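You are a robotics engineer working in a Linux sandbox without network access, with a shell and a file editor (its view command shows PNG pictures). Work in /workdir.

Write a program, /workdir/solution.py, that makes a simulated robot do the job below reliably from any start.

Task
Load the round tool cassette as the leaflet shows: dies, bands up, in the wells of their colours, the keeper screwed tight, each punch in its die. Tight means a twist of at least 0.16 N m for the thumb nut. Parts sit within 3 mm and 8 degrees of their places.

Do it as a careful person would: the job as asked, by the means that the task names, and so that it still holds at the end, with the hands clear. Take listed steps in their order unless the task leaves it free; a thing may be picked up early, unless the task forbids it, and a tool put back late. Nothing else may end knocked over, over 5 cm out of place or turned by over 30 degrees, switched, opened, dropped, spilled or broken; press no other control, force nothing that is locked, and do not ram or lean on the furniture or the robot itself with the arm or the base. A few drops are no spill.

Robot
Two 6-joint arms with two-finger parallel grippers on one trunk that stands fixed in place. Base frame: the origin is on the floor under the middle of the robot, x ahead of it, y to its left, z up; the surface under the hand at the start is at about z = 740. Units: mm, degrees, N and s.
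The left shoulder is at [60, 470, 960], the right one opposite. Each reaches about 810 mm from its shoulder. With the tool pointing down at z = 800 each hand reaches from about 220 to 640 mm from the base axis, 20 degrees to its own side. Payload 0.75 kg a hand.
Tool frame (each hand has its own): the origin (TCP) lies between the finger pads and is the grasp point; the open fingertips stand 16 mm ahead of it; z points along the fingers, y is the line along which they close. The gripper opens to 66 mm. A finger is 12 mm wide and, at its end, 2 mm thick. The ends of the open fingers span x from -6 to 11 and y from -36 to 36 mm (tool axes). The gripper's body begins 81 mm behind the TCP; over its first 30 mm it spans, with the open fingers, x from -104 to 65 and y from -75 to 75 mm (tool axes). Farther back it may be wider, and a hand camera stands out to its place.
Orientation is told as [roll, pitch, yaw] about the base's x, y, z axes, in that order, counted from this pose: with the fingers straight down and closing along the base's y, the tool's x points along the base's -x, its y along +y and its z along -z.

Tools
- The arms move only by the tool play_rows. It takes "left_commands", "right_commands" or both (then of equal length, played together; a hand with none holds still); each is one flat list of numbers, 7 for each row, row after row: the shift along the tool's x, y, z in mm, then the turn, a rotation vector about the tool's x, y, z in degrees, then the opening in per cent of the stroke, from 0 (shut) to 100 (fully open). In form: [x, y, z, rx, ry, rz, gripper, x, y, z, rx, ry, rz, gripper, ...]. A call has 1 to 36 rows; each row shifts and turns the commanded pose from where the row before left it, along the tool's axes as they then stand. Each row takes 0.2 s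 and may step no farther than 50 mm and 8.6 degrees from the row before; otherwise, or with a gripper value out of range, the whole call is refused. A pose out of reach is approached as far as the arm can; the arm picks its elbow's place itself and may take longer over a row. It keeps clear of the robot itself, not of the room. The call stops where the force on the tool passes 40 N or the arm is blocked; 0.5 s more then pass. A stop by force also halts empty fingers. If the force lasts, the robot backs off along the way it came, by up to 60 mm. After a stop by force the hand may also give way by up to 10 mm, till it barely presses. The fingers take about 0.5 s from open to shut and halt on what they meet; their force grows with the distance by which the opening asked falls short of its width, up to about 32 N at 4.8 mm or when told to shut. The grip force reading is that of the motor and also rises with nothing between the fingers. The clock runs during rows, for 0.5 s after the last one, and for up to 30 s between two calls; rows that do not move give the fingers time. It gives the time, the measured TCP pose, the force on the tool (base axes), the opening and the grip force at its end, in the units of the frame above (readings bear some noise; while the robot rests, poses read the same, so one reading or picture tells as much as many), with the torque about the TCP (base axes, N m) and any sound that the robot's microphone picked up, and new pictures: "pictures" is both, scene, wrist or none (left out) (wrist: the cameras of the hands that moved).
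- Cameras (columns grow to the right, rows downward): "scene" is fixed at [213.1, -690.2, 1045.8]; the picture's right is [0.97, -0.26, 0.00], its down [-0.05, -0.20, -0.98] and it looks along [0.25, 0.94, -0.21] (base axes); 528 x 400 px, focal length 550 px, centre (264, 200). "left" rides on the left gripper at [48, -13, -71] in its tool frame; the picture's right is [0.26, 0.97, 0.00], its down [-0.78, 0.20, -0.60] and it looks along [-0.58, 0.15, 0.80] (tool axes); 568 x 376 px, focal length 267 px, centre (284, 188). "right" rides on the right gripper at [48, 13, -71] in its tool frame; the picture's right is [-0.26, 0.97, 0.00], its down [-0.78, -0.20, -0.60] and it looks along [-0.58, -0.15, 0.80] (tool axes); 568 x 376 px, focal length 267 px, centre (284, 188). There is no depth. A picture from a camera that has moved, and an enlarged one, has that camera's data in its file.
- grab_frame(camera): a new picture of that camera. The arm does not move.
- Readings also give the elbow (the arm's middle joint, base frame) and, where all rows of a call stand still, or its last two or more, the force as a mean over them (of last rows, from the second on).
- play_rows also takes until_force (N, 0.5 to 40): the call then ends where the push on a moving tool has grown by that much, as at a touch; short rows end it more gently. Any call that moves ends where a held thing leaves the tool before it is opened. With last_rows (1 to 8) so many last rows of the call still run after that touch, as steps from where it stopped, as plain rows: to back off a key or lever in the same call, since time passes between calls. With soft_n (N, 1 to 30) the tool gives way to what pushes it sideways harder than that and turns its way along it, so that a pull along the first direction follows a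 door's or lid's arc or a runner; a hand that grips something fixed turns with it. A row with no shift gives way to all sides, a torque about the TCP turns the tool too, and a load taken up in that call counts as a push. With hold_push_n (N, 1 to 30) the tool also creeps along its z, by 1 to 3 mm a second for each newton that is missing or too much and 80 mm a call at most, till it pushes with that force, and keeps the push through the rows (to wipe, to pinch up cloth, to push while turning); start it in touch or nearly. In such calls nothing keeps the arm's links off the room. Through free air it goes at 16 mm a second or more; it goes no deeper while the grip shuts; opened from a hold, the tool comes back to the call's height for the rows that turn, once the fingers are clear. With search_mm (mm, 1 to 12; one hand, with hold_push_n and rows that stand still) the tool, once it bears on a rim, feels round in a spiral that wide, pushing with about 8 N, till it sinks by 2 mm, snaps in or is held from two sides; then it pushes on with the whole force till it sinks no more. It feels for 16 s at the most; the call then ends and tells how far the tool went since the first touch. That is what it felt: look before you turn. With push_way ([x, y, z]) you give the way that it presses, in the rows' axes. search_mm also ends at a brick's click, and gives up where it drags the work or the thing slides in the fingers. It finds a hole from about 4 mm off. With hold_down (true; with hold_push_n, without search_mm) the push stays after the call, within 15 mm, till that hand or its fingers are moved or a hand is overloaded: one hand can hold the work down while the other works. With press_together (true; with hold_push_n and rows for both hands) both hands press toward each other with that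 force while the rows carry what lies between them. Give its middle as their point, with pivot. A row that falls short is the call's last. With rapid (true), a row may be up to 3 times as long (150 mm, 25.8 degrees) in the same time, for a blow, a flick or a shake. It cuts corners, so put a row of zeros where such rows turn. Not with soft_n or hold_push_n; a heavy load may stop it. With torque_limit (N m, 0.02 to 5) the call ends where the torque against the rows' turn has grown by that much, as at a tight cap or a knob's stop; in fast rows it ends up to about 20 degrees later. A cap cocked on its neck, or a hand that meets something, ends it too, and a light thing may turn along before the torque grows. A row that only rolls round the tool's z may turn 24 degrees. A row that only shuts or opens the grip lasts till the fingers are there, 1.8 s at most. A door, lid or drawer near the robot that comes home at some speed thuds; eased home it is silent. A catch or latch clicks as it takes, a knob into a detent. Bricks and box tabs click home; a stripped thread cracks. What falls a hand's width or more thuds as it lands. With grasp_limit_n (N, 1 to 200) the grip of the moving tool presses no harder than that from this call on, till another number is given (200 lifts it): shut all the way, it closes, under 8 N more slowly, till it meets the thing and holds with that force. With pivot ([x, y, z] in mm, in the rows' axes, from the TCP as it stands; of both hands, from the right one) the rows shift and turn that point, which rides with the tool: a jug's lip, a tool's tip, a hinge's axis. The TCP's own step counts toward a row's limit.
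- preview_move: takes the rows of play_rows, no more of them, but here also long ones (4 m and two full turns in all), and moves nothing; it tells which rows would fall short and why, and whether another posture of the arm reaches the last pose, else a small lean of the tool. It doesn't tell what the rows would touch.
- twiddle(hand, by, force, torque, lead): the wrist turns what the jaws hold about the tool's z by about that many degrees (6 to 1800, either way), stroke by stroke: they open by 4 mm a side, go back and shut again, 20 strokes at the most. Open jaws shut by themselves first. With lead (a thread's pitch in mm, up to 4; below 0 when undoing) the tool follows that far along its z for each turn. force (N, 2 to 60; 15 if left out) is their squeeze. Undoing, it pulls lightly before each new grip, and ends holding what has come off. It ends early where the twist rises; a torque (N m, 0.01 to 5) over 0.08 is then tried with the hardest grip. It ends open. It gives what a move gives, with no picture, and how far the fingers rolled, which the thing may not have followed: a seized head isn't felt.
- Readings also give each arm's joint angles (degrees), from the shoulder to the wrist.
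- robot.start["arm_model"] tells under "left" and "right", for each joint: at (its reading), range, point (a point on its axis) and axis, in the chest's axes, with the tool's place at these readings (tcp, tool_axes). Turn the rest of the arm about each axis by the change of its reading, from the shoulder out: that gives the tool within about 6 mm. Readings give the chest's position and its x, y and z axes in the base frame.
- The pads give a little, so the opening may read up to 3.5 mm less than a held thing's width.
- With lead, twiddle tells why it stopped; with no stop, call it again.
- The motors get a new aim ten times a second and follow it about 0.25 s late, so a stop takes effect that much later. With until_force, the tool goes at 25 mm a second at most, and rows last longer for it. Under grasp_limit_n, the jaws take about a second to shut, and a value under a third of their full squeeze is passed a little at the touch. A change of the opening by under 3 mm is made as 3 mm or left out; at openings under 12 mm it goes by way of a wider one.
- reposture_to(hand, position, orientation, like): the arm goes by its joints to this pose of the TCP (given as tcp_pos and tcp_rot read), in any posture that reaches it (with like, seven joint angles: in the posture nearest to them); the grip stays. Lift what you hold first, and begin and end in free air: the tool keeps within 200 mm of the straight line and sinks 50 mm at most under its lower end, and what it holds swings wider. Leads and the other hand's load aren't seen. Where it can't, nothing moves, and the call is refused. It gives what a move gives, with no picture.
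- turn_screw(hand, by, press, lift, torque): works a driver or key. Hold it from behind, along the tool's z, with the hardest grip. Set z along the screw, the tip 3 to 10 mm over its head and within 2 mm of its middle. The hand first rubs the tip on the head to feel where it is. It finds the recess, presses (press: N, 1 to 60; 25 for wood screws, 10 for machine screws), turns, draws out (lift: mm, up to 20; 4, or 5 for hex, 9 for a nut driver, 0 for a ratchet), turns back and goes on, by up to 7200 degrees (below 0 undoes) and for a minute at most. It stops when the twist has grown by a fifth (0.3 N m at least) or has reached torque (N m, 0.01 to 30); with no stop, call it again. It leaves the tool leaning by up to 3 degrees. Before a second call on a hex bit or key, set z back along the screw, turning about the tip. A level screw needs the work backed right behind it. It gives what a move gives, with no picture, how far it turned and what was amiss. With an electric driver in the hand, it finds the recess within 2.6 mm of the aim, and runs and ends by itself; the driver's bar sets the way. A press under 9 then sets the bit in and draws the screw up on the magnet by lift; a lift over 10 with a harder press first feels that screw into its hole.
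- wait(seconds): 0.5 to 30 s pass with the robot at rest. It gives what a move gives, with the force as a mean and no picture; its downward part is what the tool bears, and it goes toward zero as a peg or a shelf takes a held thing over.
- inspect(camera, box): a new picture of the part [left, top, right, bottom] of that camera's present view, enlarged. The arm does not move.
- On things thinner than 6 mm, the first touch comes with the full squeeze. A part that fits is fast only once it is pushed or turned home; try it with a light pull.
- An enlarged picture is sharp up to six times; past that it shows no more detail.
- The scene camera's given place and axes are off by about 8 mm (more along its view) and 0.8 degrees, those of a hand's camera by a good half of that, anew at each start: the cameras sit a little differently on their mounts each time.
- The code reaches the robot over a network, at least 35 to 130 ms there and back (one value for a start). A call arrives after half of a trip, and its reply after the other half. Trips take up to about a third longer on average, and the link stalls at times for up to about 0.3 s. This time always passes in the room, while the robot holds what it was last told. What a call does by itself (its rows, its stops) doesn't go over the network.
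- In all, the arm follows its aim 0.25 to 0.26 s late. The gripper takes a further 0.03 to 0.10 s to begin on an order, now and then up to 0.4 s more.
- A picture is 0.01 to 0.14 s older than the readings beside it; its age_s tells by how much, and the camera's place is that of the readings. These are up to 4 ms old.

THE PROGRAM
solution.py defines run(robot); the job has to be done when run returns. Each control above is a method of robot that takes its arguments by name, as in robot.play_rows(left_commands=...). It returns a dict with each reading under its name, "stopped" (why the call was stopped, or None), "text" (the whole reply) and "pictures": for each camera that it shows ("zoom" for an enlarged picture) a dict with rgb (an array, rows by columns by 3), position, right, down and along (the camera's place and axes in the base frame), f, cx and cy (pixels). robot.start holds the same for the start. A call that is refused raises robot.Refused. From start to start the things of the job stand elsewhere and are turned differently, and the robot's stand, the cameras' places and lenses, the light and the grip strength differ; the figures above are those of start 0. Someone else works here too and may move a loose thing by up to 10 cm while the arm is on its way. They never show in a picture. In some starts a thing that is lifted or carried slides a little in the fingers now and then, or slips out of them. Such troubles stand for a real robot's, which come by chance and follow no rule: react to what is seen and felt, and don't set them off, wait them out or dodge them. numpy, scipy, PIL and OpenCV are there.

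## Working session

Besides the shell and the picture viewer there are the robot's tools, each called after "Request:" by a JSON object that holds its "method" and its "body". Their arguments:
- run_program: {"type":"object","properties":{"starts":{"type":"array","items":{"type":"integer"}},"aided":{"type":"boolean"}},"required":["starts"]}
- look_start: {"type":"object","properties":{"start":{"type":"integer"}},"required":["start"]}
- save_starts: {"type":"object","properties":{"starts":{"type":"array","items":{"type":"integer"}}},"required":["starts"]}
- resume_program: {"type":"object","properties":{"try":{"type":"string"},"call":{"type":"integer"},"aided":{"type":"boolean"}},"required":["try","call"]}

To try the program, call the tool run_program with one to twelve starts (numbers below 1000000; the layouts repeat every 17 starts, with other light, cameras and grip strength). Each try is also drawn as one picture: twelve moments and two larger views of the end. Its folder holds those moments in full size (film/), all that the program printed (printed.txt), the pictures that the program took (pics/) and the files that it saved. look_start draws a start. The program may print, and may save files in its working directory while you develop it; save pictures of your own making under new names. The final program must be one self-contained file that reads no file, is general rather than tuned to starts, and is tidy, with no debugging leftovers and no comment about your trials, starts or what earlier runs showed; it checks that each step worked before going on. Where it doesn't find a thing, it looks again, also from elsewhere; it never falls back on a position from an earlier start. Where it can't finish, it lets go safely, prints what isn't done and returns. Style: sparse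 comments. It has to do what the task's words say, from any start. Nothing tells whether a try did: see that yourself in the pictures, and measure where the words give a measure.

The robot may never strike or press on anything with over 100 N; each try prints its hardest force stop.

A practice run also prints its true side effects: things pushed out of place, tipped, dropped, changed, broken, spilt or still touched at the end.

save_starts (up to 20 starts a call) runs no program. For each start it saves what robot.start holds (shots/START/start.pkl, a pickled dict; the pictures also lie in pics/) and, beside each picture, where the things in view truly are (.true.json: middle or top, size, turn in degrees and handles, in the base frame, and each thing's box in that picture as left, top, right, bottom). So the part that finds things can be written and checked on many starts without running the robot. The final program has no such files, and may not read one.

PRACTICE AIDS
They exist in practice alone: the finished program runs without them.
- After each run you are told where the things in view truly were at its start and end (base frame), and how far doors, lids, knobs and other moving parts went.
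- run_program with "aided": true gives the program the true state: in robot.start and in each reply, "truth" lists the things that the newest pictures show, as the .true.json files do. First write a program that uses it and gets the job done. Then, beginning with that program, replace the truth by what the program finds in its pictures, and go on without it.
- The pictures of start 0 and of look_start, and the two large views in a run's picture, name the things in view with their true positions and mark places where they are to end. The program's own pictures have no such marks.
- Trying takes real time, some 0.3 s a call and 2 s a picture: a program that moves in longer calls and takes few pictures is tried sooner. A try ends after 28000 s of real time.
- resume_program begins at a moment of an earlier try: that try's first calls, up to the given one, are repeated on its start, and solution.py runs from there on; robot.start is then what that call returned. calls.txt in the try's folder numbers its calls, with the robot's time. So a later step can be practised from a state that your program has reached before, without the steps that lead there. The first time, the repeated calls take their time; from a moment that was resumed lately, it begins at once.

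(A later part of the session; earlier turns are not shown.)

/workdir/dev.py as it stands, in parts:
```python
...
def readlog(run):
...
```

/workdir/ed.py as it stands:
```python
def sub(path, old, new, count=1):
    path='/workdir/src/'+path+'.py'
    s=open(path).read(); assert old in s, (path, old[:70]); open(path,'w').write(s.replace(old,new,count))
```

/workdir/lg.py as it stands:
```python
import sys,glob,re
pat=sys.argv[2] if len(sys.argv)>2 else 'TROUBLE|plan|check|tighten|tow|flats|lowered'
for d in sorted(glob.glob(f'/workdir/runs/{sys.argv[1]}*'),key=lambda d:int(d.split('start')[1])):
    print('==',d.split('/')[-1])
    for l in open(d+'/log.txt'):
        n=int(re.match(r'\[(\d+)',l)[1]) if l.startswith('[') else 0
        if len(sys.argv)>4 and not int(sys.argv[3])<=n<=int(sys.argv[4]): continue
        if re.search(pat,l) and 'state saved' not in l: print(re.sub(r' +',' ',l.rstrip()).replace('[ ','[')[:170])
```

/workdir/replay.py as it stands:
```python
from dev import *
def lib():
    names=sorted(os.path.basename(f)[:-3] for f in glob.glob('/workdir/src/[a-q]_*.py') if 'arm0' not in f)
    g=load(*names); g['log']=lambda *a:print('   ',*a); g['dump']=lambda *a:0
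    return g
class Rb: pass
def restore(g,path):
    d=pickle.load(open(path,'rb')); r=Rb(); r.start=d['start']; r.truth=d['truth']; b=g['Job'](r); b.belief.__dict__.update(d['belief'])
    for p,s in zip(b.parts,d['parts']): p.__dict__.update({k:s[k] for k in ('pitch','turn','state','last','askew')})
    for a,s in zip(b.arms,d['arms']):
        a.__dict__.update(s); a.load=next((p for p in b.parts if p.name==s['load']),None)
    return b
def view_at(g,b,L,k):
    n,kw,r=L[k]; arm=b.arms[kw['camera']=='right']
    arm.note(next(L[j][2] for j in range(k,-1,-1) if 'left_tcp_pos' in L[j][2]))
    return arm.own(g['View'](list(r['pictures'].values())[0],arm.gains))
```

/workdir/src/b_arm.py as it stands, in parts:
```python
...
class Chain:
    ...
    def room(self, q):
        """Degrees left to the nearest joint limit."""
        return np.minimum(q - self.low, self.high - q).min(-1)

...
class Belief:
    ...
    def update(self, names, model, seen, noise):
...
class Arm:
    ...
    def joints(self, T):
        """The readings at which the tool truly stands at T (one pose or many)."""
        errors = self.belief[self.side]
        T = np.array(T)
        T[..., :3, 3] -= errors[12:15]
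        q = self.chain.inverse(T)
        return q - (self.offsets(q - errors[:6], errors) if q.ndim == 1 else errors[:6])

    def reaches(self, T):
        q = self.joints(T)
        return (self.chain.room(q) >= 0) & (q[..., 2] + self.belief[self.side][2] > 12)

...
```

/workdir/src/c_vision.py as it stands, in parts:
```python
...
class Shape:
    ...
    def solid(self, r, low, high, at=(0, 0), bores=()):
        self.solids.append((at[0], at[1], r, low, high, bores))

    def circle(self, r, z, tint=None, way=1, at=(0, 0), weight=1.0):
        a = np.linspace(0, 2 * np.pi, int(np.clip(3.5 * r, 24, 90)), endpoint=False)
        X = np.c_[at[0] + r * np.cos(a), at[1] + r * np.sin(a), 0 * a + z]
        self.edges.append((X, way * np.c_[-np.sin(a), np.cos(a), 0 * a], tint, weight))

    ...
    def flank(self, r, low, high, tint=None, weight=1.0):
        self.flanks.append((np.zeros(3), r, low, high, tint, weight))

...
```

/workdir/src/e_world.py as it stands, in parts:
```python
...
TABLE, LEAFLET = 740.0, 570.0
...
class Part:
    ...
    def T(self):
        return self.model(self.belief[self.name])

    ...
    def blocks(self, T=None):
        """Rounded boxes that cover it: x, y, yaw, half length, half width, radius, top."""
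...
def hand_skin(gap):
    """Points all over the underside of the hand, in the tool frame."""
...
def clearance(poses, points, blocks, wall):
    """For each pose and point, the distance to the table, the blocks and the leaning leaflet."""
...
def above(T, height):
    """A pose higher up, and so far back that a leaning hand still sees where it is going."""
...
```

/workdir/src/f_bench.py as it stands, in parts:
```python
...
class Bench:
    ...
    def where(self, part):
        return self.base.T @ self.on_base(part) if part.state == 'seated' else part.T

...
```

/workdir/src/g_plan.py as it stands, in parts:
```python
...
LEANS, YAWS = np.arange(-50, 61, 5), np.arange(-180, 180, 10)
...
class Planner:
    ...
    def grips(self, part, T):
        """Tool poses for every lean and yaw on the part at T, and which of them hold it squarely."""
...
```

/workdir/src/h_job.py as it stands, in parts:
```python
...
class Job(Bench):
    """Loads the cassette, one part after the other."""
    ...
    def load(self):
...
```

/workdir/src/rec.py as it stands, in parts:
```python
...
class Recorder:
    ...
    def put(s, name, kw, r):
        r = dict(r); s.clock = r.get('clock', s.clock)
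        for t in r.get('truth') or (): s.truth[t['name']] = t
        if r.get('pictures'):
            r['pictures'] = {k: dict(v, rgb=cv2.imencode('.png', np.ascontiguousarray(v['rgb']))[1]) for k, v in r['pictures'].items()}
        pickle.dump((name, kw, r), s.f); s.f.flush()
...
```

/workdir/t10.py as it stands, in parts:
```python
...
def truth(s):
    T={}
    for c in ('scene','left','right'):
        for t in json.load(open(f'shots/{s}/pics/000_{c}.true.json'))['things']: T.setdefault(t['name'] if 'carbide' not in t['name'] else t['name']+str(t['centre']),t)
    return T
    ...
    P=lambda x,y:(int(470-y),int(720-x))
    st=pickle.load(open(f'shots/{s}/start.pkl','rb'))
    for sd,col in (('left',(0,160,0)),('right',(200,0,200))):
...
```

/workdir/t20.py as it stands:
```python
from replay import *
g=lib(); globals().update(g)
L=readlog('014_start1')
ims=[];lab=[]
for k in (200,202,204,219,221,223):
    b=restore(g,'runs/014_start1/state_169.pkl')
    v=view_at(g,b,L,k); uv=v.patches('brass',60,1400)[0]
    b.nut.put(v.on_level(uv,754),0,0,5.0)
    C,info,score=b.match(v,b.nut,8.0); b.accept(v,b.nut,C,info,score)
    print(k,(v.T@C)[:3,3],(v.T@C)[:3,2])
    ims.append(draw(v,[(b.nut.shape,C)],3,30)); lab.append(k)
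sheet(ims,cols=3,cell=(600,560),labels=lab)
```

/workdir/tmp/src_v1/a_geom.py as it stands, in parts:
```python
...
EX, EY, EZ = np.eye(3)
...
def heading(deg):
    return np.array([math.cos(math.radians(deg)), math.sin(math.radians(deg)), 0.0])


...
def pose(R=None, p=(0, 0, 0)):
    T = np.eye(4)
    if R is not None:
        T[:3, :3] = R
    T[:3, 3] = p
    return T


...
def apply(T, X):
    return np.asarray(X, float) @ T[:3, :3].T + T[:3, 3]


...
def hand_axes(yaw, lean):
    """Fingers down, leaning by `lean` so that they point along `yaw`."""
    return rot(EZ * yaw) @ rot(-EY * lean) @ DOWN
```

View /workdir/tmp/m.png

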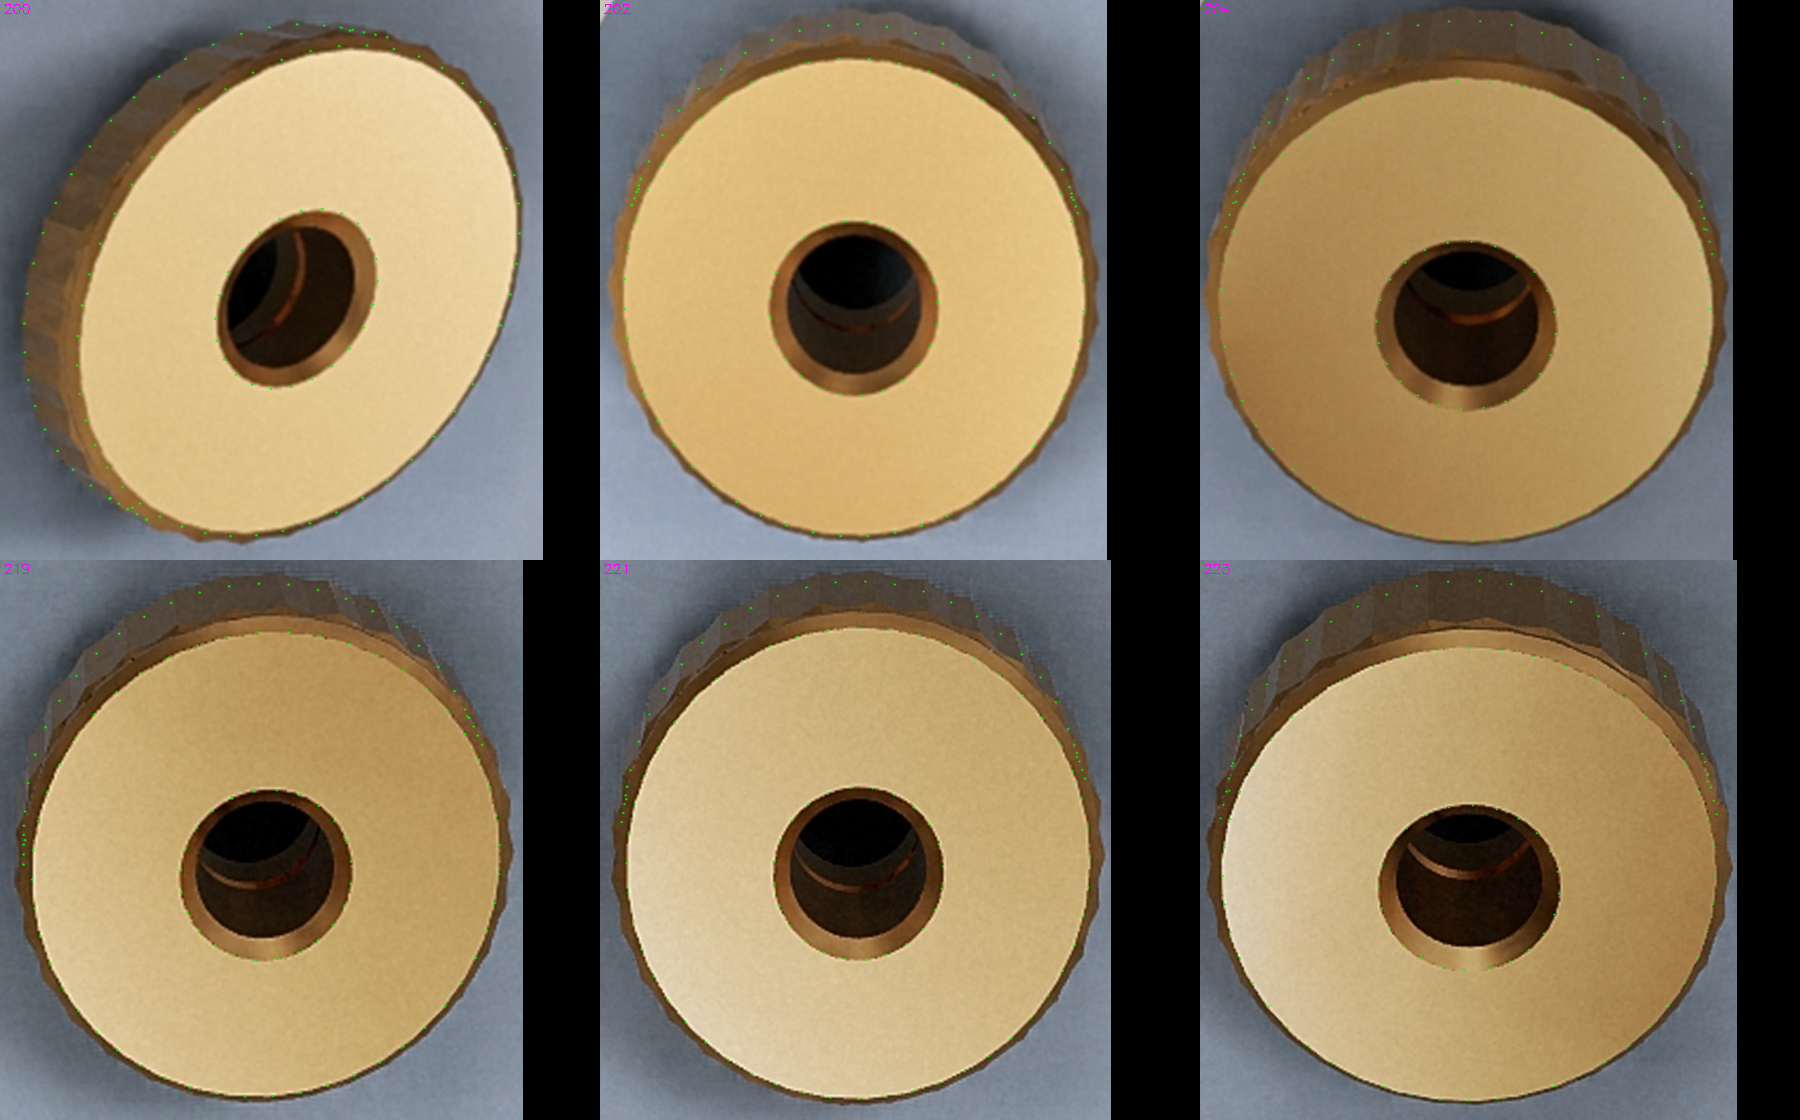

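```bash
cd /workdir && python3 - <<'E'
from ed import sub
sub('d_parts','''    s.solid(14.8, 6.5, 15.3)
    s.solid(8.0, 0.3, 6.5)
    s.circle(14.85, 6.5, 'brass', weight=0.5)
    s.circle(14.37, 16.0)
    s.circle(5.28, 16.0)
    s.circle(8.0, 0.3)
    s.flank(14.9, 6.5, 15.0, 'brass')
''','''    s.solid(15.0, 6.0, 15.3)
    s.solid(8.0, 0.3, 6.0)
    s.circle(15.25, 6.0, 'brass', weight=0.5)
    s.circle(14.37, 16.0)
    s.circle(5.28, 16.0)
    s.circle(8.0, 0.3)
    s.flank(15.25, 6.0, 15.0, 'brass')
''')
E
python3 t20.py; for r in runs/01[0-4]*; do grep -h "confirm nut" $r/log.txt | head -5 | cut -c1-120 | sed "s|^|$r |"; done; ls runs/009_start0 | head -20
```

```text
    fit nut 0 0.83 miss [-0.36 -2.55  0.88  0.03  0.32  1.93] surprise 1.0
200 [ 304.76 -129.77  739.12] [-0.01  0.    1.  ]
    fit nut 0 0.82 miss [-0.89 -0.51  0.57  0.17  0.39 -2.52] surprise 1.1
202 [ 305.65 -130.47  739.43] [-0.01  0.    1.  ]
    fit nut 0 0.82 miss [-1.29 -1.04  0.23  0.24  0.33  3.57] surprise 1.1
204 [ 306.19 -130.56  739.78] [-0.01  0.    1.  ]
    fit nut 0 0.81 miss [-0.8   0.92  0.48  0.21 -0.1  10.23] surprise 0.7
219 [303.23   6.82 739.52] [0. 0. 1.]
    fit nut 0 0.83 miss [-0.15  3.81  0.2   0.17  0.12 -5.24] surprise 0.9
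221 [303.33   7.29 739.82] [-0.  0.  1.]
    fit nut 0 0.81 miss [-0.1   2.78 -0.1   0.16  0.04 -6.49] surprise 0.7
223 [303.17   7.17 740.11] [-0.  0.  1.]
runs/012_start13 [12 8s] confirm nut [(-0.04, 90), (np.float64(-0.04), 90)] [318.67 245.44 740.    36.  ]
runs/012_start13 [13 8s] confirm nut [(0.02, 90), (0.02, 90)] [276.22 158.98 740.   180.  ]
runs/012_start13 [36 21s] confirm nut [(np.float64(0.16), 90), (np.float64(0.18), 90), (-0.04, 180)] [509.9  108.59 740.    12.  ]
runs/012_start13 [37 21s] confirm nut [(np.float64(0.07), 0), (np.float64(0.09), 90), (0.07, 90)] [488.73 126.31 740.   300.  ]
runs/012_start13 [53 35s] confirm nut [(0.35, 90), (0.38, 90)] [ 594.29 -265.82  740.     60.  ]
runs/012_start14 [9 8s] confirm nut [(0.13, 90), (0.1, 90)] [521.96 241.27 740.   276.  ]
runs/012_start14 [20 13s] confirm nut [(0.09, 0), (0.05, 90), (0.05, 90), (0.06, 180)] [517.69 219.35 740.     0.  ]
runs/012_start14 [27 20s] confirm nut [(np.float64(0.17), 90), (0.13, 90)] [546.51 210.96 740.   192.  ]
runs/012_start14 [28 20s] confirm nut [(0.14, 90), (0.28, 90)] [556.45   7.61 740.    36.  ]
runs/012_start14 [42 30s] confirm nut [(0.26, 90), (0.35, 90)] [ 417.88 -252.36  740.     24.  ]
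runs/012_start5 [12 8s] confirm nut [(0.03, 90), (-0.04, 90)] [338.43   1.35 740.   300.  ]
runs/012_start5 [13 8s] confirm nut [(0.06, 0), (-0.0, 90), (0.12, 90), (-0.01, 180)] [520.77 180.68 740.    84.  ]
runs/012_start5 [24 15s] confirm nut [(0.12, 90), (0.13, 90)] [542.34 182.02 740.    84.  ]
runs/012_start5 [31 21s] confirm nut [(0.02, 0), (0.15, 90), (-0.0, 90)] [537.88 176.49 740.    84.  ]
runs/012_start5 [32 21s] confirm nut [(0.08, 0), (-0.03, 90), (-0.01, 90), (-0.04, 180)] [554.7   35.55 740.     0.  ]
runs/013_start13 [12 8s] confirm nut [(0.57, 0), (0.23, 90), (0.23, 90)] [361.52 200.85 740.     0.  ]
runs/013_start14 [21 17s] confirm nut [(0.14, 0), (0.32, 90), (0.12, 90)] [556.64  36.33 740.    48.  ]
runs/013_start14 [29 26s] confirm nut [(0.58, 0), (0.27, 90), (0.27, 90)] [ 448.45 -248.08  740.      0.  ]
runs/013_start5 [12 8s] confirm nut [(0.56, 0), (0.36, 90), (0.37, 90)] [332.48  19.63 740.     0.  ]
runs/014_start1 [16 14s] confirm nut [(0.11, 0), (0.14, 90), (0.18, 90)] [494.12  27.03 740.     0.  ]
runs/014_start1 [20 18s] confirm nut [(0.37, 90), (0.25, 90)] [681.32 269.07 740.   108.  ]
runs/014_start1 [21 18s] confirm nut [(0.17, 90), (0.27, 90)] [529.08  27.57 740.    48.  ]
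runs/014_start1 [33 32s] confirm nut [(0.14, 0), (0.26, 90), (0.27, 90), (0.17, 180)] [ 470.62 -103.89  740.    108.  ]
runs/014_start1 [37 36s] confirm nut [(0.42, 0), (0.23, 90), (0.17, 90)] [ 303.92 -129.56  740.      0.  ]
runs/014_start13 [12 8s] confirm nut [(0.57, 0), (0.22, 90), (0.2, 90)] [361.44 200.7  740.     0.  ]
calls.txt
film
film.png
fit_007_001.jpg
fit_009_002.jpg
fit_015_003.jpg
fit_017_004.jpg
fit_018_005.jpg
fit_020_006.jpg
fit_026_007.jpg
fit_028_008.jpg
fit_030_009.jpg
fit_034_010.jpg
fit_036_011.jpg
fit_037_012.jpg
fit_039_013.jpg
fit_047_014.jpg
fit_049_015.jpg
fit_051_016.jpg
fit_055_017.jpg
```

View /workdir/tmp/m.png

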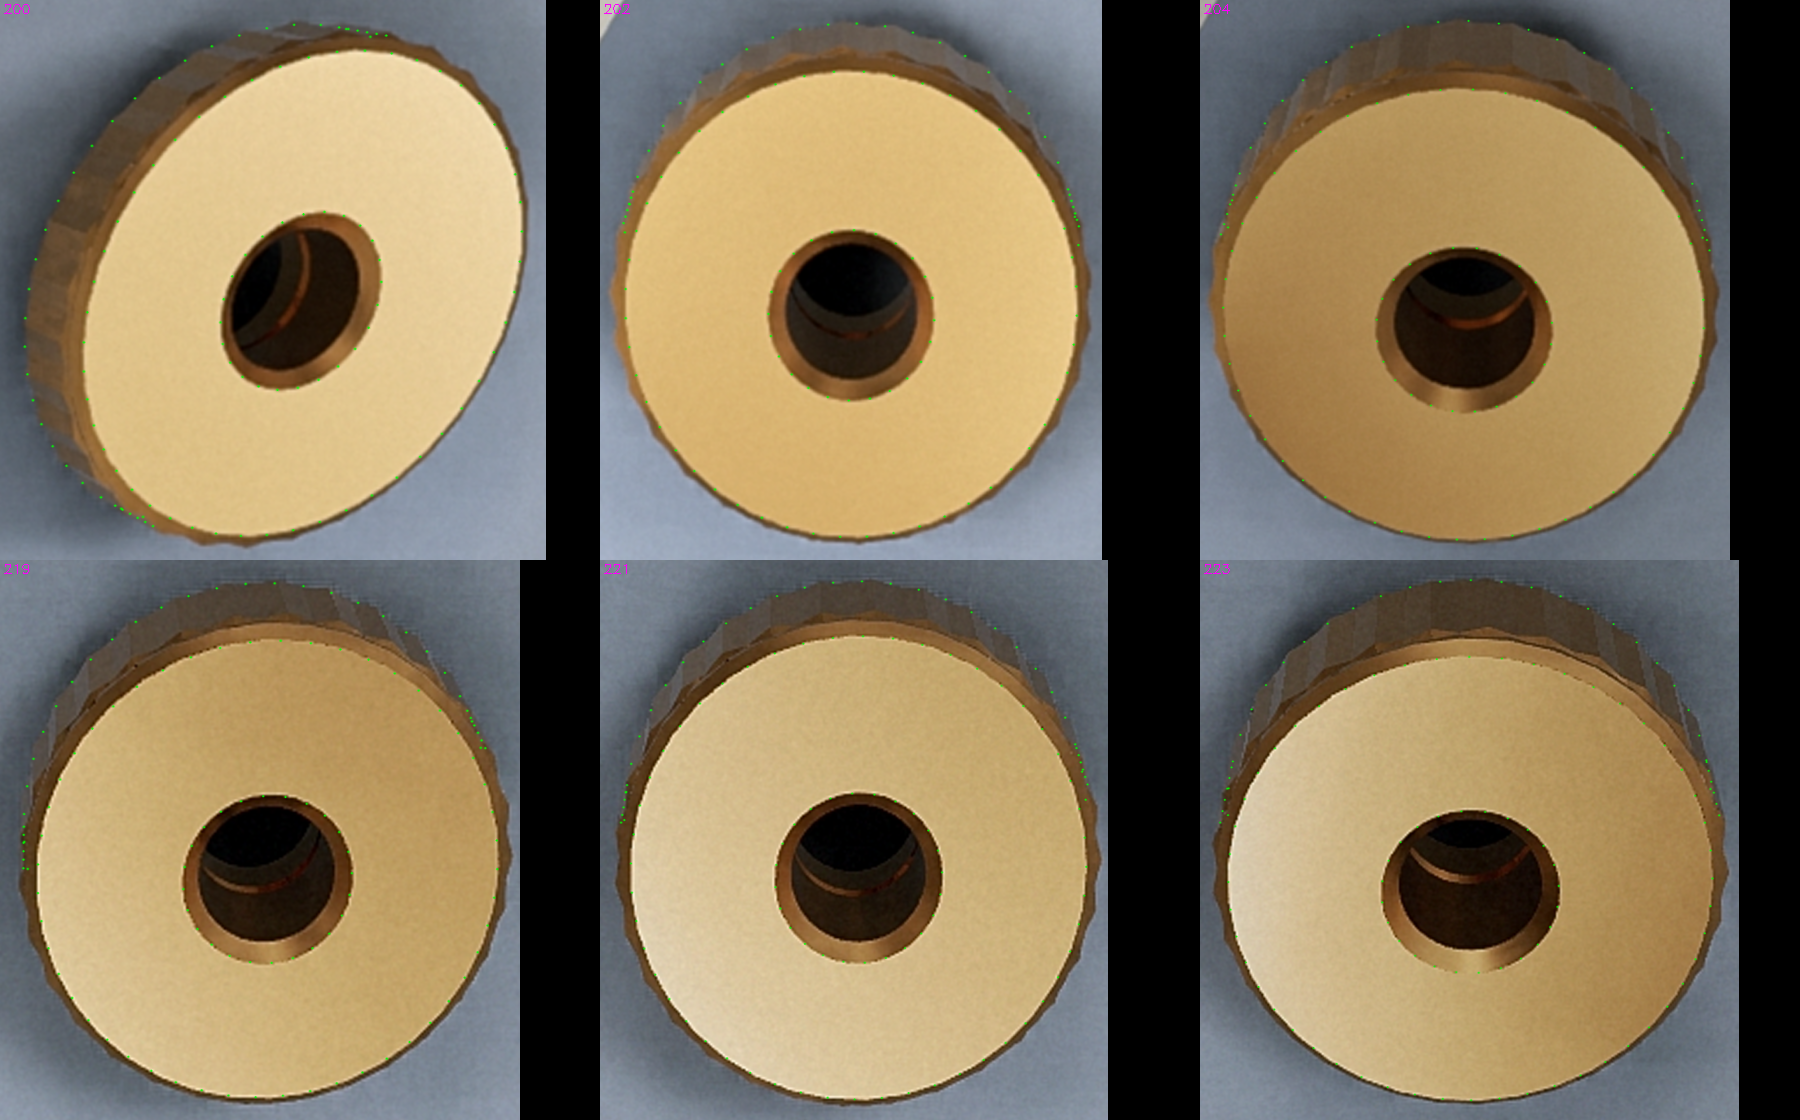

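```bash
cd /workdir && grep -l twiddle runs/*/calls.txt; grep -h twiddle runs/*/calls.txt | cut -c1-220; cat > t21.py <<'E'
from dev import *
for run in ('009_start0','010_start0','011_start0'):
    try: L=readlog(run)
    except Exception as e: print(run,e); continue
    for k,(n,kw,r) in enumerate(L):
        if n=='twiddle': print(run,k,kw,r['clock'],r['stopped'],' | '.join(l for l in r['text'].split('\n') if not any(s in l for s in ('chest','elbow','joint','right_')))[:700])
E
python3 t21.py; python3 lg.py 011 'stroke|recentre|tighten|nut' | cut -c1-140 | tail -32
```

```text
runs/009_start0/calls.txt
138 215.3 s twiddle
009_start0 138 {'hand': 'left', 'by': 720, 'force': 15, 'torque': 0.25, 'lead': 1.25} 215.3 the arm has no room for the strokes clock: 215.3 | left_tcp_pos: [381.1, 165.5, 818.8] | left_tcp_rot: [0.8, -3.6, 171.9] | left_force: [-4.8, 5.0, 0.0] | left_torque: [-0.35, -0.27, 0.13] | left_finger_gap: 29.4 | left_finger_force: 16.3 | fingers rolled: 153.0 | strokes: 5 | stopped: the arm has no room for the strokes
== 011_start0
[138] stroke 0 162 True [0.15, -0.05, -0.01] [-0.5 -0.09 -1.31] 29.1
[143] stroke 1 482 True [-0.03, -0.18, 0.12] [0.41 -0.33 -0.88] 28.9
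[148] stroke 2 801 True [0.15, -0.15, 0.04] [0.51 -0.45 -0.56] 29.1
[152] recentre [-0.51 0.87 -2.54] [-0.59 0.78 -2.04]
[154] stroke 3 1120 True [-0.02, -0.25, 0.13] [0.67 -0.11 -1.73] 29.1
[159] stroke 4 1440 True [-0.04, -0.34, 0.06] [0.77 -0.24 -2.21] 28.9
[163] recentre [-0.99 0.26 -3.22] [0.87 -0.22 -0.31]
[165] stroke 5 1760 True [0.13, 0.06, 0.09] [-0.55 0.09 -5.97] 29.1
[170] stroke 6 2080 True [-0.02, -0.11, 0.07] [-0.44 0.17 -5.75] 29.1
[175] stroke 7 2155 False [-0.32, -0.24, -0.2] [-0.64 -0.01 -5.47] 28.9
[176] {'name': 'thumb nut', 'centre': [383.0, 162.0, 797.0], 'size': [30.0, 30.0, 16.0], 'yaw': -150.0, 'tilt': 0, 'foot_top_z': [789.0, 805
[179] {'name': 'thumb nut', 'centre': [383.0, 162.0, 797.0], 'size': [30.0, 30.0, 16.0], 'yaw': -151.0, 'tilt': 0, 'foot_top_z': [789.0, 805
[181] {'name': 'thumb nut', 'centre': [383.0, 162.0, 797.0], 'size': [30.0, 30.0, 16.0], 'yaw': -152.0, 'tilt': 0, 'foot_top_z': [789.0, 805
[183] {'name': 'thumb nut', 'centre': [383.0, 162.0, 797.0], 'size': [30.0, 30.0, 16.0], 'yaw': -154.0, 'tilt': 0, 'foot_top_z': [789.0, 805
[185] {'name': 'thumb nut', 'centre': [383.0, 162.0, 797.0], 'size': [30.0, 30.0, 16.0], 'yaw': -155.0, 'tilt': 0, 'foot_top_z': [789.0, 805
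[187] {'name': 'thumb nut', 'centre': [383.0, 162.0, 797.0], 'size': [30.0, 30.0, 16.0], 'yaw': -157.0, 'tilt': 0, 'foot_top_z': [789.0, 805
[189] {'name': 'thumb nut', 'centre': [383.0, 162.0, 797.0], 'size': [30.0, 30.0, 16.0], 'yaw': -159.0, 'tilt': 0, 'foot_top_z': [789.0, 805
[194] {'name': 'thumb nut', 'centre': [383.0, 162.0, 797.0], 'size': [30.0, 30.0, 16.0], 'yaw': -159.0, 'tilt': 0, 'foot_top_z': [789.0, 805
```

```bash
cd /workdir && cat > t22.py <<'E'
from replay import *
g=lib(); globals().update(g)
L=readlog('014_start1')
for k in range(233,295):
    n,kw,r=L[k]
    if 'left_tcp_pos' in r and n=='play_rows':
        c=np.array(kw.get('left_commands',[0]*7)).reshape(-1,7)
        print(k,len(c),'roll',round(c[:,5].sum()),'g',round(c[-1,6]),r['left_tcp_pos'],r['left_tcp_rot'],r['left_force'],r['left_finger_gap'],r['left_finger_force'],(r['stopped'] or '')[:30])
E
python3 t22.py
```

```text
233 2 roll -1 g 0 [362.9, 154.2, 842.0] [0.6, 1.5, -43.5] [3.2, -4.2, 5.0] 29.0 32.8 
235 4 roll 0 g 0 [362.5, 154.2, 827.1] [0.6, 2.0, -43.5] [-1.8, 0.5, 6.7] 29.0 32.9 
236 5 roll 0 g 0 [362.7, 153.9, 825.2] [0.5, 1.8, -43.6] [-3.5, 2.3, 20.3] 29.0 33.4 
237 8 roll 163 g 0 [365.3, 152.1, 823.7] [-0.5, -0.7, 154.0] [-1.0, -0.4, 14.2] 29.0 32.6 
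238 1 roll 0 g 0 [365.3, 152.0, 823.6] [-0.6, -0.7, 153.9] [-1.6, -0.3, -3.4] 29.0 33.3 
239 2 roll 0 g 59 [365.6, 152.1, 823.8] [-0.6, -0.7, 153.9] [-0.4, -0.4, -3.0] 38.9 0.0 
240 15 roll -320 g 59 [366.2, 151.6, 824.3] [0.0, -0.7, 113.3] [-0.3, -0.7, -2.6] 38.9 0.1 
241 2 roll 0 g 59 [365.4, 153.1, 828.1] [-0.3, -0.2, 113.4] [11.4, -11.7, -3.8] 38.9 0.1 
242 2 roll 0 g 0 [364.0, 151.9, 829.5] [-0.3, 0.0, 113.3] [10.2, -10.7, -2.5] 0.0 25.8 
243 1 roll 0 g 0 [364.1, 152.0, 829.5] [-0.3, 0.0, 113.3] [5.2, -5.3, -1.5] 0.0 25.3 
244 2 roll 0 g 59 [364.2, 151.9, 829.6] [-0.3, 0.0, 113.3] [-3.4, 3.9, -0.3] 38.9 0.0 
245 6 roll 0 g 59 [363.5, 153.6, 884.2] [-0.3, -0.1, 113.4] [-2.4, 2.3, -8.5] 38.9 0.0 
247 25 roll 165 g 64 [365.8, 151.9, 913.9] [1.7, 1.0, -51.2] [2.9, -2.4, -4.7] 41.9 0.0 
249 5 roll 0 g 64 [368.0, 149.9, 846.5] [1.3, 1.2, -51.4] [3.0, -4.0, 5.4] 41.9 0.1 
251 4 roll 0 g 64 [365.8, 151.2, 824.1] [1.2, 1.7, -51.5] [-0.5, 1.1, 3.8] 41.9 0.0 
252 2 roll 0 g 0 [365.5, 150.8, 824.0] [1.3, 1.6, -51.5] [2.3, -1.7, 6.8] 29.0 32.8 
253 8 roll 156 g 0 [362.7, 152.9, 823.0] [-2.0, -1.6, 152.8] [1.5, -1.4, 13.2] 29.0 32.8 
254 1 roll -1 g 0 [362.6, 153.0, 823.0] [-2.0, -1.6, 152.8] [-0.7, 0.9, -0.2] 29.0 33.3 
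255 2 roll 0 g 59 [363.0, 152.9, 823.0] [-2.0, -1.5, 152.8] [4.8, -3.3, -0.2] 38.9 0.1 
256 15 roll -319 g 59 [363.0, 152.6, 823.3] [-0.5, -2.3, 111.9] [1.2, -1.4, -3.4] 38.9 0.0 
257 2 roll 0 g 59 [365.7, 152.0, 824.4] [-0.5, -2.1, 111.9] [-12.3, 10.3, 0.4] 38.9 0.1 
258 2 roll 0 g 0 [365.2, 151.5, 824.5] [-0.4, -2.2, 111.9] [-11.1, 10.9, 0.5] 29.0 33.0 
259 15 roll 319 g 0 [365.9, 151.9, 823.4] [-2.1, -1.8, 153.0] [-3.7, 4.0, 0.5] 29.0 32.9 
260 1 roll -1 g 0 [365.9, 151.9, 823.4] [-2.1, -1.8, 153.0] [-1.4, 0.8, -3.3] 29.0 33.3 
261 2 roll 0 g 59 [365.5, 151.5, 823.5] [-1.9, -1.8, 153.0] [-0.6, 1.3, -2.0] 38.9 0.1 
262 15 roll -319 g 59 [365.4, 151.8, 823.7] [-0.3, -2.8, 112.3] [-0.8, 1.3, -1.1] 38.9 0.1 
263 2 roll 0 g 0 [365.1, 151.5, 823.8] [-0.3, -2.8, 112.3] [0.7, -2.3, 0.1] 29.0 32.8 
264 15 roll 320 g 0 [365.5, 152.0, 823.6] [-2.1, -1.8, 153.0] [6.1, -6.1, -0.2] 29.0 33.0 
265 1 roll -1 g 0 [365.5, 152.0, 823.6] [-2.1, -1.8, 152.9] [2.5, -1.0, -2.2] 29.0 32.8 
266 2 roll 0 g 59 [365.2, 151.9, 823.7] [-2.1, -1.9, 153.0] [3.8, -3.9, -1.8] 38.9 0.1 
267 15 roll -319 g 59 [364.9, 151.7, 824.1] [-0.3, -2.8, 112.3] [2.8, -0.9, -0.4] 38.9 0.1 
268 2 roll 0 g 59 [366.1, 150.7, 822.7] [-0.4, -2.6, 112.4] [-10.8, 11.7, 2.2] 38.9 0.1 
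269 2 roll 0 g 0 [366.0, 150.4, 822.7] [-0.3, -2.6, 112.4] [-9.4, 11.0, 1.0] 29.0 33.1 
270 15 roll 320 g 0 [368.2, 150.4, 821.2] [-2.2, -1.8, 153.1] [-5.9, 5.8, 0.6] 29.0 33.0 
271 1 roll -1 g 0 [368.2, 150.4, 821.1] [-2.2, -1.9, 153.0] [-3.1, 2.7, -5.1] 29.0 33.6 
272 2 roll 0 g 59 [368.3, 150.4, 821.2] [-2.1, -1.9, 153.0] [-4.6, 2.9, -1.3] 38.9 0.0 
273 15 roll -319 g 59 [368.2, 149.7, 821.8] [-0.3, -2.8, 112.2] [-1.9, 1.7, -1.7] 38.9 0.0 
274 2 roll 0 g 59 [365.7, 150.9, 820.6] [-0.3, -2.9, 112.2] [11.6, -12.7, -4.3] 38.9 0.1 
275 2 roll 0 g 0 [365.7, 151.3, 820.5] [-0.7, -2.8, 112.3] [10.8, -8.8, 0.3] 29.0 33.2 
276 15 roll 320 g 0 [365.1, 151.1, 820.5] [-2.1, -1.8, 152.4] [7.5, -5.5, -3.4] 29.0 33.0 
277 1 roll 0 g 0 [365.1, 151.0, 820.5] [-2.2, -1.8, 152.4] [-2.1, 4.0, 0.4] 29.0 33.1 
278 2 roll 0 g 59 [365.2, 151.1, 820.6] [-2.1, -1.8, 152.4] [-3.8, 3.1, -1.4] 38.9 0.1 
279 15 roll -320 g 59 [364.8, 150.6, 821.8] [-0.3, -2.9, 112.0] [-8.5, 8.5, -2.2] 38.9 0.0 
280 2 roll 0 g 59 [365.3, 150.7, 819.7] [-0.4, -2.9, 111.9] [-2.2, 1.5, 3.3] 38.9 0.0 
281 2 roll 0 g 0 [365.6, 150.8, 819.6] [-0.3, -2.9, 111.9] [-6.2, 6.0, 3.4] 29.0 32.8 
282 15 roll 320 g 0 [365.6, 151.0, 818.2] [-2.3, -2.1, 153.0] [-0.1, -1.9, 5.1] 29.0 33.0 
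283 1 roll -1 g 0 [365.6, 151.0, 818.2] [-2.3, -2.2, 152.9] [-3.6, 4.2, -4.9] 29.0 32.8 
284 2 roll 0 g 59 [365.6, 150.9, 818.3] [-2.3, -2.2, 152.9] [-3.5, 2.5, -1.5] 38.9 0.1 
285 15 roll -319 g 59 [366.0, 149.9, 818.8] [-0.3, -3.0, 111.7] [-0.6, 0.2, -2.5] 38.9 0.1 
286 2 roll 0 g 0 [365.9, 149.9, 818.8] [-0.3, -3.0, 111.8] [3.7, -4.3, -0.1] 29.0 32.6 
287 15 roll 320 g 0 [370.1, 155.7, 818.3] [-3.0, 1.5, -141.1] [2.1, 3.2, -0.4] 26.7 32.9 stopped in row 13 (left hand):
288 2 roll 3 g 0 [370.5, 156.0, 818.3] [-3.0, 1.4, -142.8] [3.4, 3.2, 0.5] 26.1 32.6 
289 2 roll 3 g 0 [370.8, 156.1, 818.3] [-3.0, 1.2, -145.4] [0.0, 4.8, -0.7] 25.4 32.8 
290 2 roll 2 g 0 [373.2, 158.2, 818.8] [-3.2, 1.5, -147.4] [-2.6, 2.8, -1.0] 0.0 25.9 stopped in row 2 (left hand): 
292 1 roll 0 g 0 [373.3, 158.1, 818.9] [-3.3, 1.5, -147.4] [-2.4, 2.6, -1.0] 0.0 26.0 
293 2 roll 0 g 59 [373.3, 158.1, 819.0] [-3.3, 1.5, -147.4] [-2.1, 2.3, -1.7] 38.9 0.1 
294 8 roll 0 g 59 [371.5, 160.7, 886.7] [-3.9, 1.3, -147.3] [-1.4, 3.0, -8.1] 38.9 0.2 
```

```bash
cd /workdir && cat > t23.py <<'E'
from replay import *
from t10 import truth
g=lib(); globals().update(g)
def tn(p,T):
    for n in T:
        if (p.kind in n.split()[-1:] or (p.kind == 'keeper' and 'keeper' in n)) and (not p.colour or p.colour in n): return n
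for s in (5,14):
    r=Rb(); r.start=pickle.load(open(f'shots/{s}/start.pkl','rb')); b=Job(r); T=truth(s); P=b.planner
    for n,t in T.items():
        if 'segment' not in n: print(s,n,t['centre'],t['yaw'],t['tilt'])
    for p in b.parts:
        t=T[tn(p,T)]
        if t['tilt']>10:
            yaw={5:48,14:151}[s]; p.put(np.array(t['centre'])-31*heading(yaw),yaw,90,1)
        else: p.put(t['centre'],t['yaw'],0,1)
    for p in b.loading[:5]: p.state='seated'
    p=b.punches['yellow']; b.wall = max([LEAFLET] + [apply(b.where(q), q.skin())[:,0].max()+5 for q in (b.base, p)])
    poses,usable,slant=P.grips(p,p.T)
    if s==5:
      for arm in b.arms[1:]:
        for i,j in zip(*np.nonzero(usable)):
            U=poses[i,j]; q=arm.joints(U)
            if arm.reaches(U):
                skin=hand_skin(29); c=clearance(U,skin,b.blocks(),b.wall); c2=clearance(U,skin,b.blocks(),1e4)
                print(arm.side,LEANS[i],YAWS[j],slant[i,j],q.round(),arm.reaches(above(U,60)),round(c.min(),1),skin[c.argmin()],round(c2.min(),1))
E
python3 t23.py; ls runs/013_start5 | tail -12
```

```text
5 cassette base [490.0, 58.0, 769.0] -91.0 0
5 red upsetting die [403.0, 274.0, 753.0] -59.0 0
5 red upsetting punch [535.0, -35.0, 771.0] 68.0 0
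5 yellow hexagon die [547.0, 220.0, 753.0] 98.0 0
5 yellow hexagon punch [635.0, -66.0, 749.0] 135.0 90
5 blue piercing die [321.0, 139.0, 753.0] -144.0 0
5 blue piercing punch [527.0, 151.0, 771.0] -65.0 0
5 keeper disc [366.0, -212.0, 748.0] 141.0 0
5 thumb nut [333.0, 24.0, 748.0] 5.0 0
5 punch stand [601.0, -167.0, 752.0] -75.0 0
right -50 -180 -140 [ 32.  78.  41.  46.  17. 125.] True -8.3 [-106.  -27.  -93.] -8.3
right -45 -180 -135 [ 32.  79.  35.  28.  24. 143.] True -3.7 [-84.  27. -93.] -3.7
right 50 0 140 [ 32.  78.  39.  42.  18. -51.] True -4.5 [ 62. -27. -69.] -4.5
14 cassette base [430.0, 64.0, 769.0] 97.0 0
14 red upsetting die [303.0, 124.0, 753.0] 157.0 0
14 red upsetting punch [552.0, 54.0, 771.0] 16.0 0
14 yellow hexagon die [549.0, 212.0, 753.0] 72.0 0
14 yellow hexagon punch [583.0, -121.0, 771.0] -61.0 0
14 blue piercing die [606.0, 46.0, 753.0] -172.0 0
14 blue piercing punch [457.0, -135.0, 749.0] -117.0 90
14 keeper disc [344.0, -105.0, 748.0] -121.0 0
14 thumb nut [454.0, -249.0, 748.0] 77.0 0
14 punch stand [515.0, -129.0, 752.0] -96.0 0
fit_024_009.jpg
fit_025_010.jpg
fit_026_011.jpg
fit_027_012.jpg
fit_030_013.jpg
fit_043_014.jpg
log.pkl
log.txt
pics
printed.txt
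solution.py
state_061.pkl
```

Request:
{"method": "look_start", "body": {"start": 5}}

```text
clock: 0.0
left_tcp_pos: [356.3, 218.5, 990.7]
left_tcp_rot: [0.4, 0.6, 0.0]
left_force: [-0.3, -0.5, 0.2]
left_torque: [-0.01, -0.01, 0.02]
left_finger_gap: 65.9
left_finger_force: 0.1
left_joint angles: [40.3, 7.3, 0.0, 94.2, 0.1, 79.3, 40.2]
left_elbow: [134.0, 406.8, 1250.1]
right_tcp_pos: [339.3, -99.3, 1032.7]
right_tcp_rot: [-0.5, 0.5, 0.1]
right_force: [0.1, 0.5, -0.4]
right_torque: [-0.04, 0.0, -0.01]
right_finger_gap: 65.9
right_finger_force: 0.0
right_joint angles: [52.9, 21.9, 0.0, 64.9, 0.1, 93.9, 52.8]
right_elbow: [161.2, -336.1, 1216.0]
chest position: [-0.1, 0.1, 960.0]
chest axes: [[1.0, 0.0, 0.0], [0.0, 1.0, 0.0], [0.0, 0.0, 1.0]]
pictures: runs/015_start5/pics/000_scene.png, runs/015_start5/pics/000_right.png, runs/015_start5/pics/000_left.png
```

View /workdir/runs/015_start5/pics/000_scene.png

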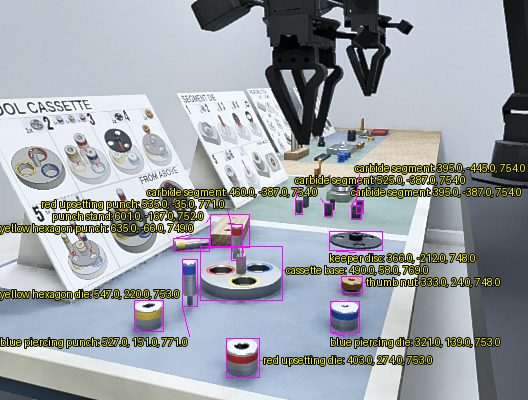

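```bash
cd /workdir && python3 - <<'E'
from t10 import truth
import numpy as np
for s in range(17):
    T=truth(s); st=T.get('punch stand')
    print(s,'stand',st and (st['centre'][:2],st['yaw']),[(n.split()[0],t['centre'],t['tilt']) for n,t in T.items() if n.endswith('punch')])
E
python3 -c "
import pickle; s=pickle.load(open('/workdir/shots/5/start.pkl','rb')); print(s['arm_model']['right']['range'], s['arm_model']['right']['at'])"
```

```text
0 stand ([510.0, -35.0], -90.0) [('red', [398.0, 34.0, 771.0], 0), ('yellow', [566.0, 153.0, 771.0], 0), ('blue', [492.0, -163.0, 771.0], 0)]
1 stand ([510.0, -35.0], -90.0) [('red', [452.0, -100.0, 771.0], 0), ('yellow', [535.0, 178.0, 771.0], 0), ('blue', [529.0, 111.0, 771.0], 0)]
2 stand ([510.0, -35.0], -90.0) [('red', [528.0, 73.0, 771.0], 0), ('yellow', [280.0, -133.0, 771.0], 0), ('blue', [380.0, -129.0, 771.0], 0)]
3 stand ([560.0, -35.0], -90.0) [('red', [505.0, -184.0, 771.0], 0), ('yellow', [426.0, 191.0, 771.0], 0), ('blue', [422.0, -117.0, 771.0], 0)]
4 stand ([510.0, -35.0], -90.0) [('red', [448.0, -17.0, 771.0], 0), ('yellow', [518.0, -137.0, 771.0], 0), ('blue', [548.0, 246.0, 771.0], 0)]
5 stand ([601.0, -167.0], -75.0) [('red', [535.0, -35.0, 771.0], 0), ('yellow', [635.0, -66.0, 749.0], 90), ('blue', [527.0, 151.0, 771.0], 0)]
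6 stand ([560.0, -85.0], -90.0) [('red', [553.0, 214.0, 771.0], 0), ('yellow', [405.0, 181.0, 771.0], 0), ('blue', [446.0, -205.0, 771.0], 0)]
7 stand ([510.0, -35.0], -90.0) [('red', [530.0, 166.0, 771.0], 0), ('yellow', [531.0, 113.0, 771.0], 0), ('blue', [257.0, -130.0, 771.0], 0)]
8 stand ([510.0, -85.0], -90.0) [('red', [423.0, 154.0, 771.0], 0), ('yellow', [587.0, -174.0, 771.0], 0), ('blue', [595.0, -216.0, 771.0], 0)]
9 stand ([510.0, -185.0], -90.0) [('red', [572.0, -12.0, 771.0], 0), ('yellow', [450.0, 149.0, 771.0], 0), ('blue', [459.0, 47.0, 771.0], 0)]
10 stand ([560.0, -35.0], -90.0) [('red', [583.0, 161.0, 771.0], 0), ('yellow', [646.0, 128.0, 771.0], 0), ('blue', [455.0, 63.0, 771.0], 0)]
11 stand ([560.0, -85.0], -90.0) [('red', [495.0, -57.0, 771.0], 0), ('yellow', [627.0, -57.0, 771.0], 0), ('blue', [290.0, 40.0, 771.0], 0)]
12 stand ([510.0, -35.0], -90.0) [('red', [315.0, 84.0, 771.0], 0), ('yellow', [428.0, -5.0, 771.0], 0), ('blue', [573.0, -96.0, 771.0], 0)]
13 stand ([560.0, -135.0], -90.0) [('red', [565.0, -253.0, 771.0], 0), ('yellow', [367.0, -102.0, 771.0], 0), ('blue', [498.0, -173.0, 771.0], 0)]
14 stand ([515.0, -129.0], -96.0) [('red', [552.0, 54.0, 771.0], 0), ('yellow', [583.0, -121.0, 771.0], 0), ('blue', [457.0, -135.0, 749.0], 90)]
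15 stand ([510.0, -135.0], -90.0) [('red', [580.0, -121.0, 771.0], 0), ('yellow', [525.0, -16.0, 771.0], 0), ('blue', [344.0, -99.0, 771.0], 0)]
16 stand ([560.0, -85.0], -90.0) [('red', [378.0, -91.0, 771.0], 0), ('yellow', [527.0, -226.0, 771.0], 0), ('blue', [618.0, -88.0, 771.0], 0)]
[[-175.0, 175.0], [-104.0, 70.0], [0.0, 0.0], [2.0, 178.0], [-175.0, 175.0], [-105.0, 126.0], [-175.0, 175.0]] [52.94, 21.94, 0.0, 64.95, 0.13, 93.88, 52.8]
```

```bash
cd /workdir && cat > t23.py <<'E'
from replay import *
from t10 import truth
g=lib(); globals().update(g)
def tn(p,T):
    for n in T:
        if (p.kind in n.split()[-1:] or (p.kind == 'keeper' and 'keeper' in n)) and (not p.colour or p.colour in n): return n
s=5
r=Rb(); r.start=pickle.load(open(f'shots/{s}/start.pkl','rb')); b=Job(r); T=truth(s); P=b.planner
for p in b.parts:
    t=T[tn(p,T)]
    if t['tilt']>10:
        yaw={5:48,14:151}[s]; p.put(np.array(t['centre'])-31*heading(yaw),yaw,90,1)
    else: p.put(t['centre'],t['yaw'],0,1)
for p in b.loading[:5]: p.state='seated'
p=b.punches['yellow']; b.wall = max([LEAFLET] + [apply(b.where(q), q.skin())[:,0].max()+5 for q in (b.base, p)])
print(b.wall,[ (a.chain.low,a.chain.high) for a in b.arms[1:]])
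for arm in b.arms:
  for hold in (22,28,36,48):
    for dy in (0,-10):
      for lean in (30,35,40,45,50):
        R=hand_axes(48+dy,lean); U=pose(R,apply(p.T,hold*EZ)-R@p.pad); q=arm.joints(U)
        skin=hand_skin(29); c=clearance(U,skin,b.blocks(p),b.wall)
        if arm.side=='right' and arm.chain.room(q)>-3: print(arm.side,hold,dy,lean,q.round(1),arm.reaches(U),arm.reaches(above(U,60)),round(c.min(),1),skin[c.argmin()],round(c[skin[:,2]<-10].min(),1))
E
python3 t23.py
```

```text
666.7622216200623 [(array([-110.,  -60.,   20., -100.,   15., -169.]), array([110.  ,  79.22, 140.  , 100.  , 120.  , 169.  ]))]
right 22 0 30 [ 32.7  82.2  21.2  10.2  48.  -20.2] False True 1.7 [ 8.5 14.5 15.2] 6.4
right 22 0 35 [ 32.3  77.4  32.9  15.1  36.7 -25.2] True True 1.6 [ 8.5 14.5 15.2] 3.7
right 22 0 40 [ 31.9  74.7  40.8  22.8  27.5 -32.9] True True 0.8 [ 19. -18. -24.] 0.8
right 22 0 45 [ 31.5  73.1  46.8  36.2  19.9 -46.4] True True -0.9 [ 19. -18. -24.] -0.9
right 22 0 50 [ 31.1  72.3  51.5  60.5  14.8 -70.7] False False -4.5 [ 62. -27. -69.] -4.5
right 22 -10 30 [34.4 80.8 24.   2.5 45.2 -4.9] False True 1.7 [ 8.5 14.5 15.2] 3.5
right 22 -10 35 [34.3 76.3 35.1  3.8 33.7 -6.2] True True 1.6 [ 8.5 14.5 15.2] 2.4
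right 22 -10 40 [34.2 73.7 42.9  6.1 23.6 -8.5] True True 0.8 [ 19. -18. -24.] 0.8
right 22 -10 45 [ 34.1  72.1  48.9  11.2  14.3 -13.7] False False -2.3 [ 19. -18. -24.] -2.3
right 28 0 35 [ 32.4  79.4  28.8  14.3  38.7 -24.1] False True 1.6 [ 8.5 14.5 15.2] 6.4
right 28 0 40 [ 32.   76.2  37.6  21.4  29.  -31.3] True True 1.5 [ 8.5 14.5 15.2] 5.2
right 28 0 45 [ 31.7  74.4  44.   33.7  21.  -43.6] True True -0.9 [ 62. -27. -69.] -0.9
right 28 0 50 [ 31.3  73.5  49.   56.   15.4 -65.9] True True -4.5 [ 62. -27. -69.] -4.5
right 28 -10 35 [34.4 78.2 31.3  3.5 35.6 -5.8] True True 1.6 [ 8.5 14.5 15.2] 3.7
right 28 -10 40 [34.3 75.2 39.8  5.5 25.2 -7.8] True True 0.8 [ 19. -18. -24.] 0.8
right 28 -10 45 [ 34.2  73.4  46.2   9.9  15.7 -12.2] True False -1.5 [ 19. -18. -24.] -1.5
right 36 0 40 [ 32.3  78.5  32.8  19.6  31.2 -29.2] True True 1.5 [ 8.5 14.5 15.2] 6.7
right 36 0 45 [ 31.9  76.3  40.   30.5  22.7 -40.1] True True -0.9 [ 62. -27. -69.] -0.9
right 36 0 50 [ 31.5  75.1  45.4  50.3  16.4 -59.9] True True -4.5 [ 62. -27. -69.] -4.5
right 36 -10 35 [34.6 81.1 25.3  3.1 38.7 -5.2] False True 1.6 [ 8.5 14.5 15.2] 7.7
right 36 -10 40 [34.5 77.3 35.3  4.8 27.5 -7. ] True True 1.5 [ 8.5 14.5 15.2] 2.4
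right 36 -10 45 [ 34.4  75.2  42.3   8.3  17.7 -10.5] True True -0.9 [ 62. -27. -69.] -0.9
right 48 0 45 [ 32.2  79.6  33.1  26.3  25.8 -35.3] False True -0.9 [ 62. -27. -69.] -0.9
right 48 0 50 [ 31.9  77.9  39.4  42.4  18.4 -51.5] True True -4.5 [ 62. -27. -69.] -4.5
right 48 -10 40 [34.8 81.3 27.1  3.9 31.7 -5.8] False True 1.5 [ 8.5 14.5 15.2] 2.4
right 48 -10 45 [34.7 78.3 35.8  6.5 21.1 -8.4] True True -4.0 [ 22.  77. -78.] -4.0
```

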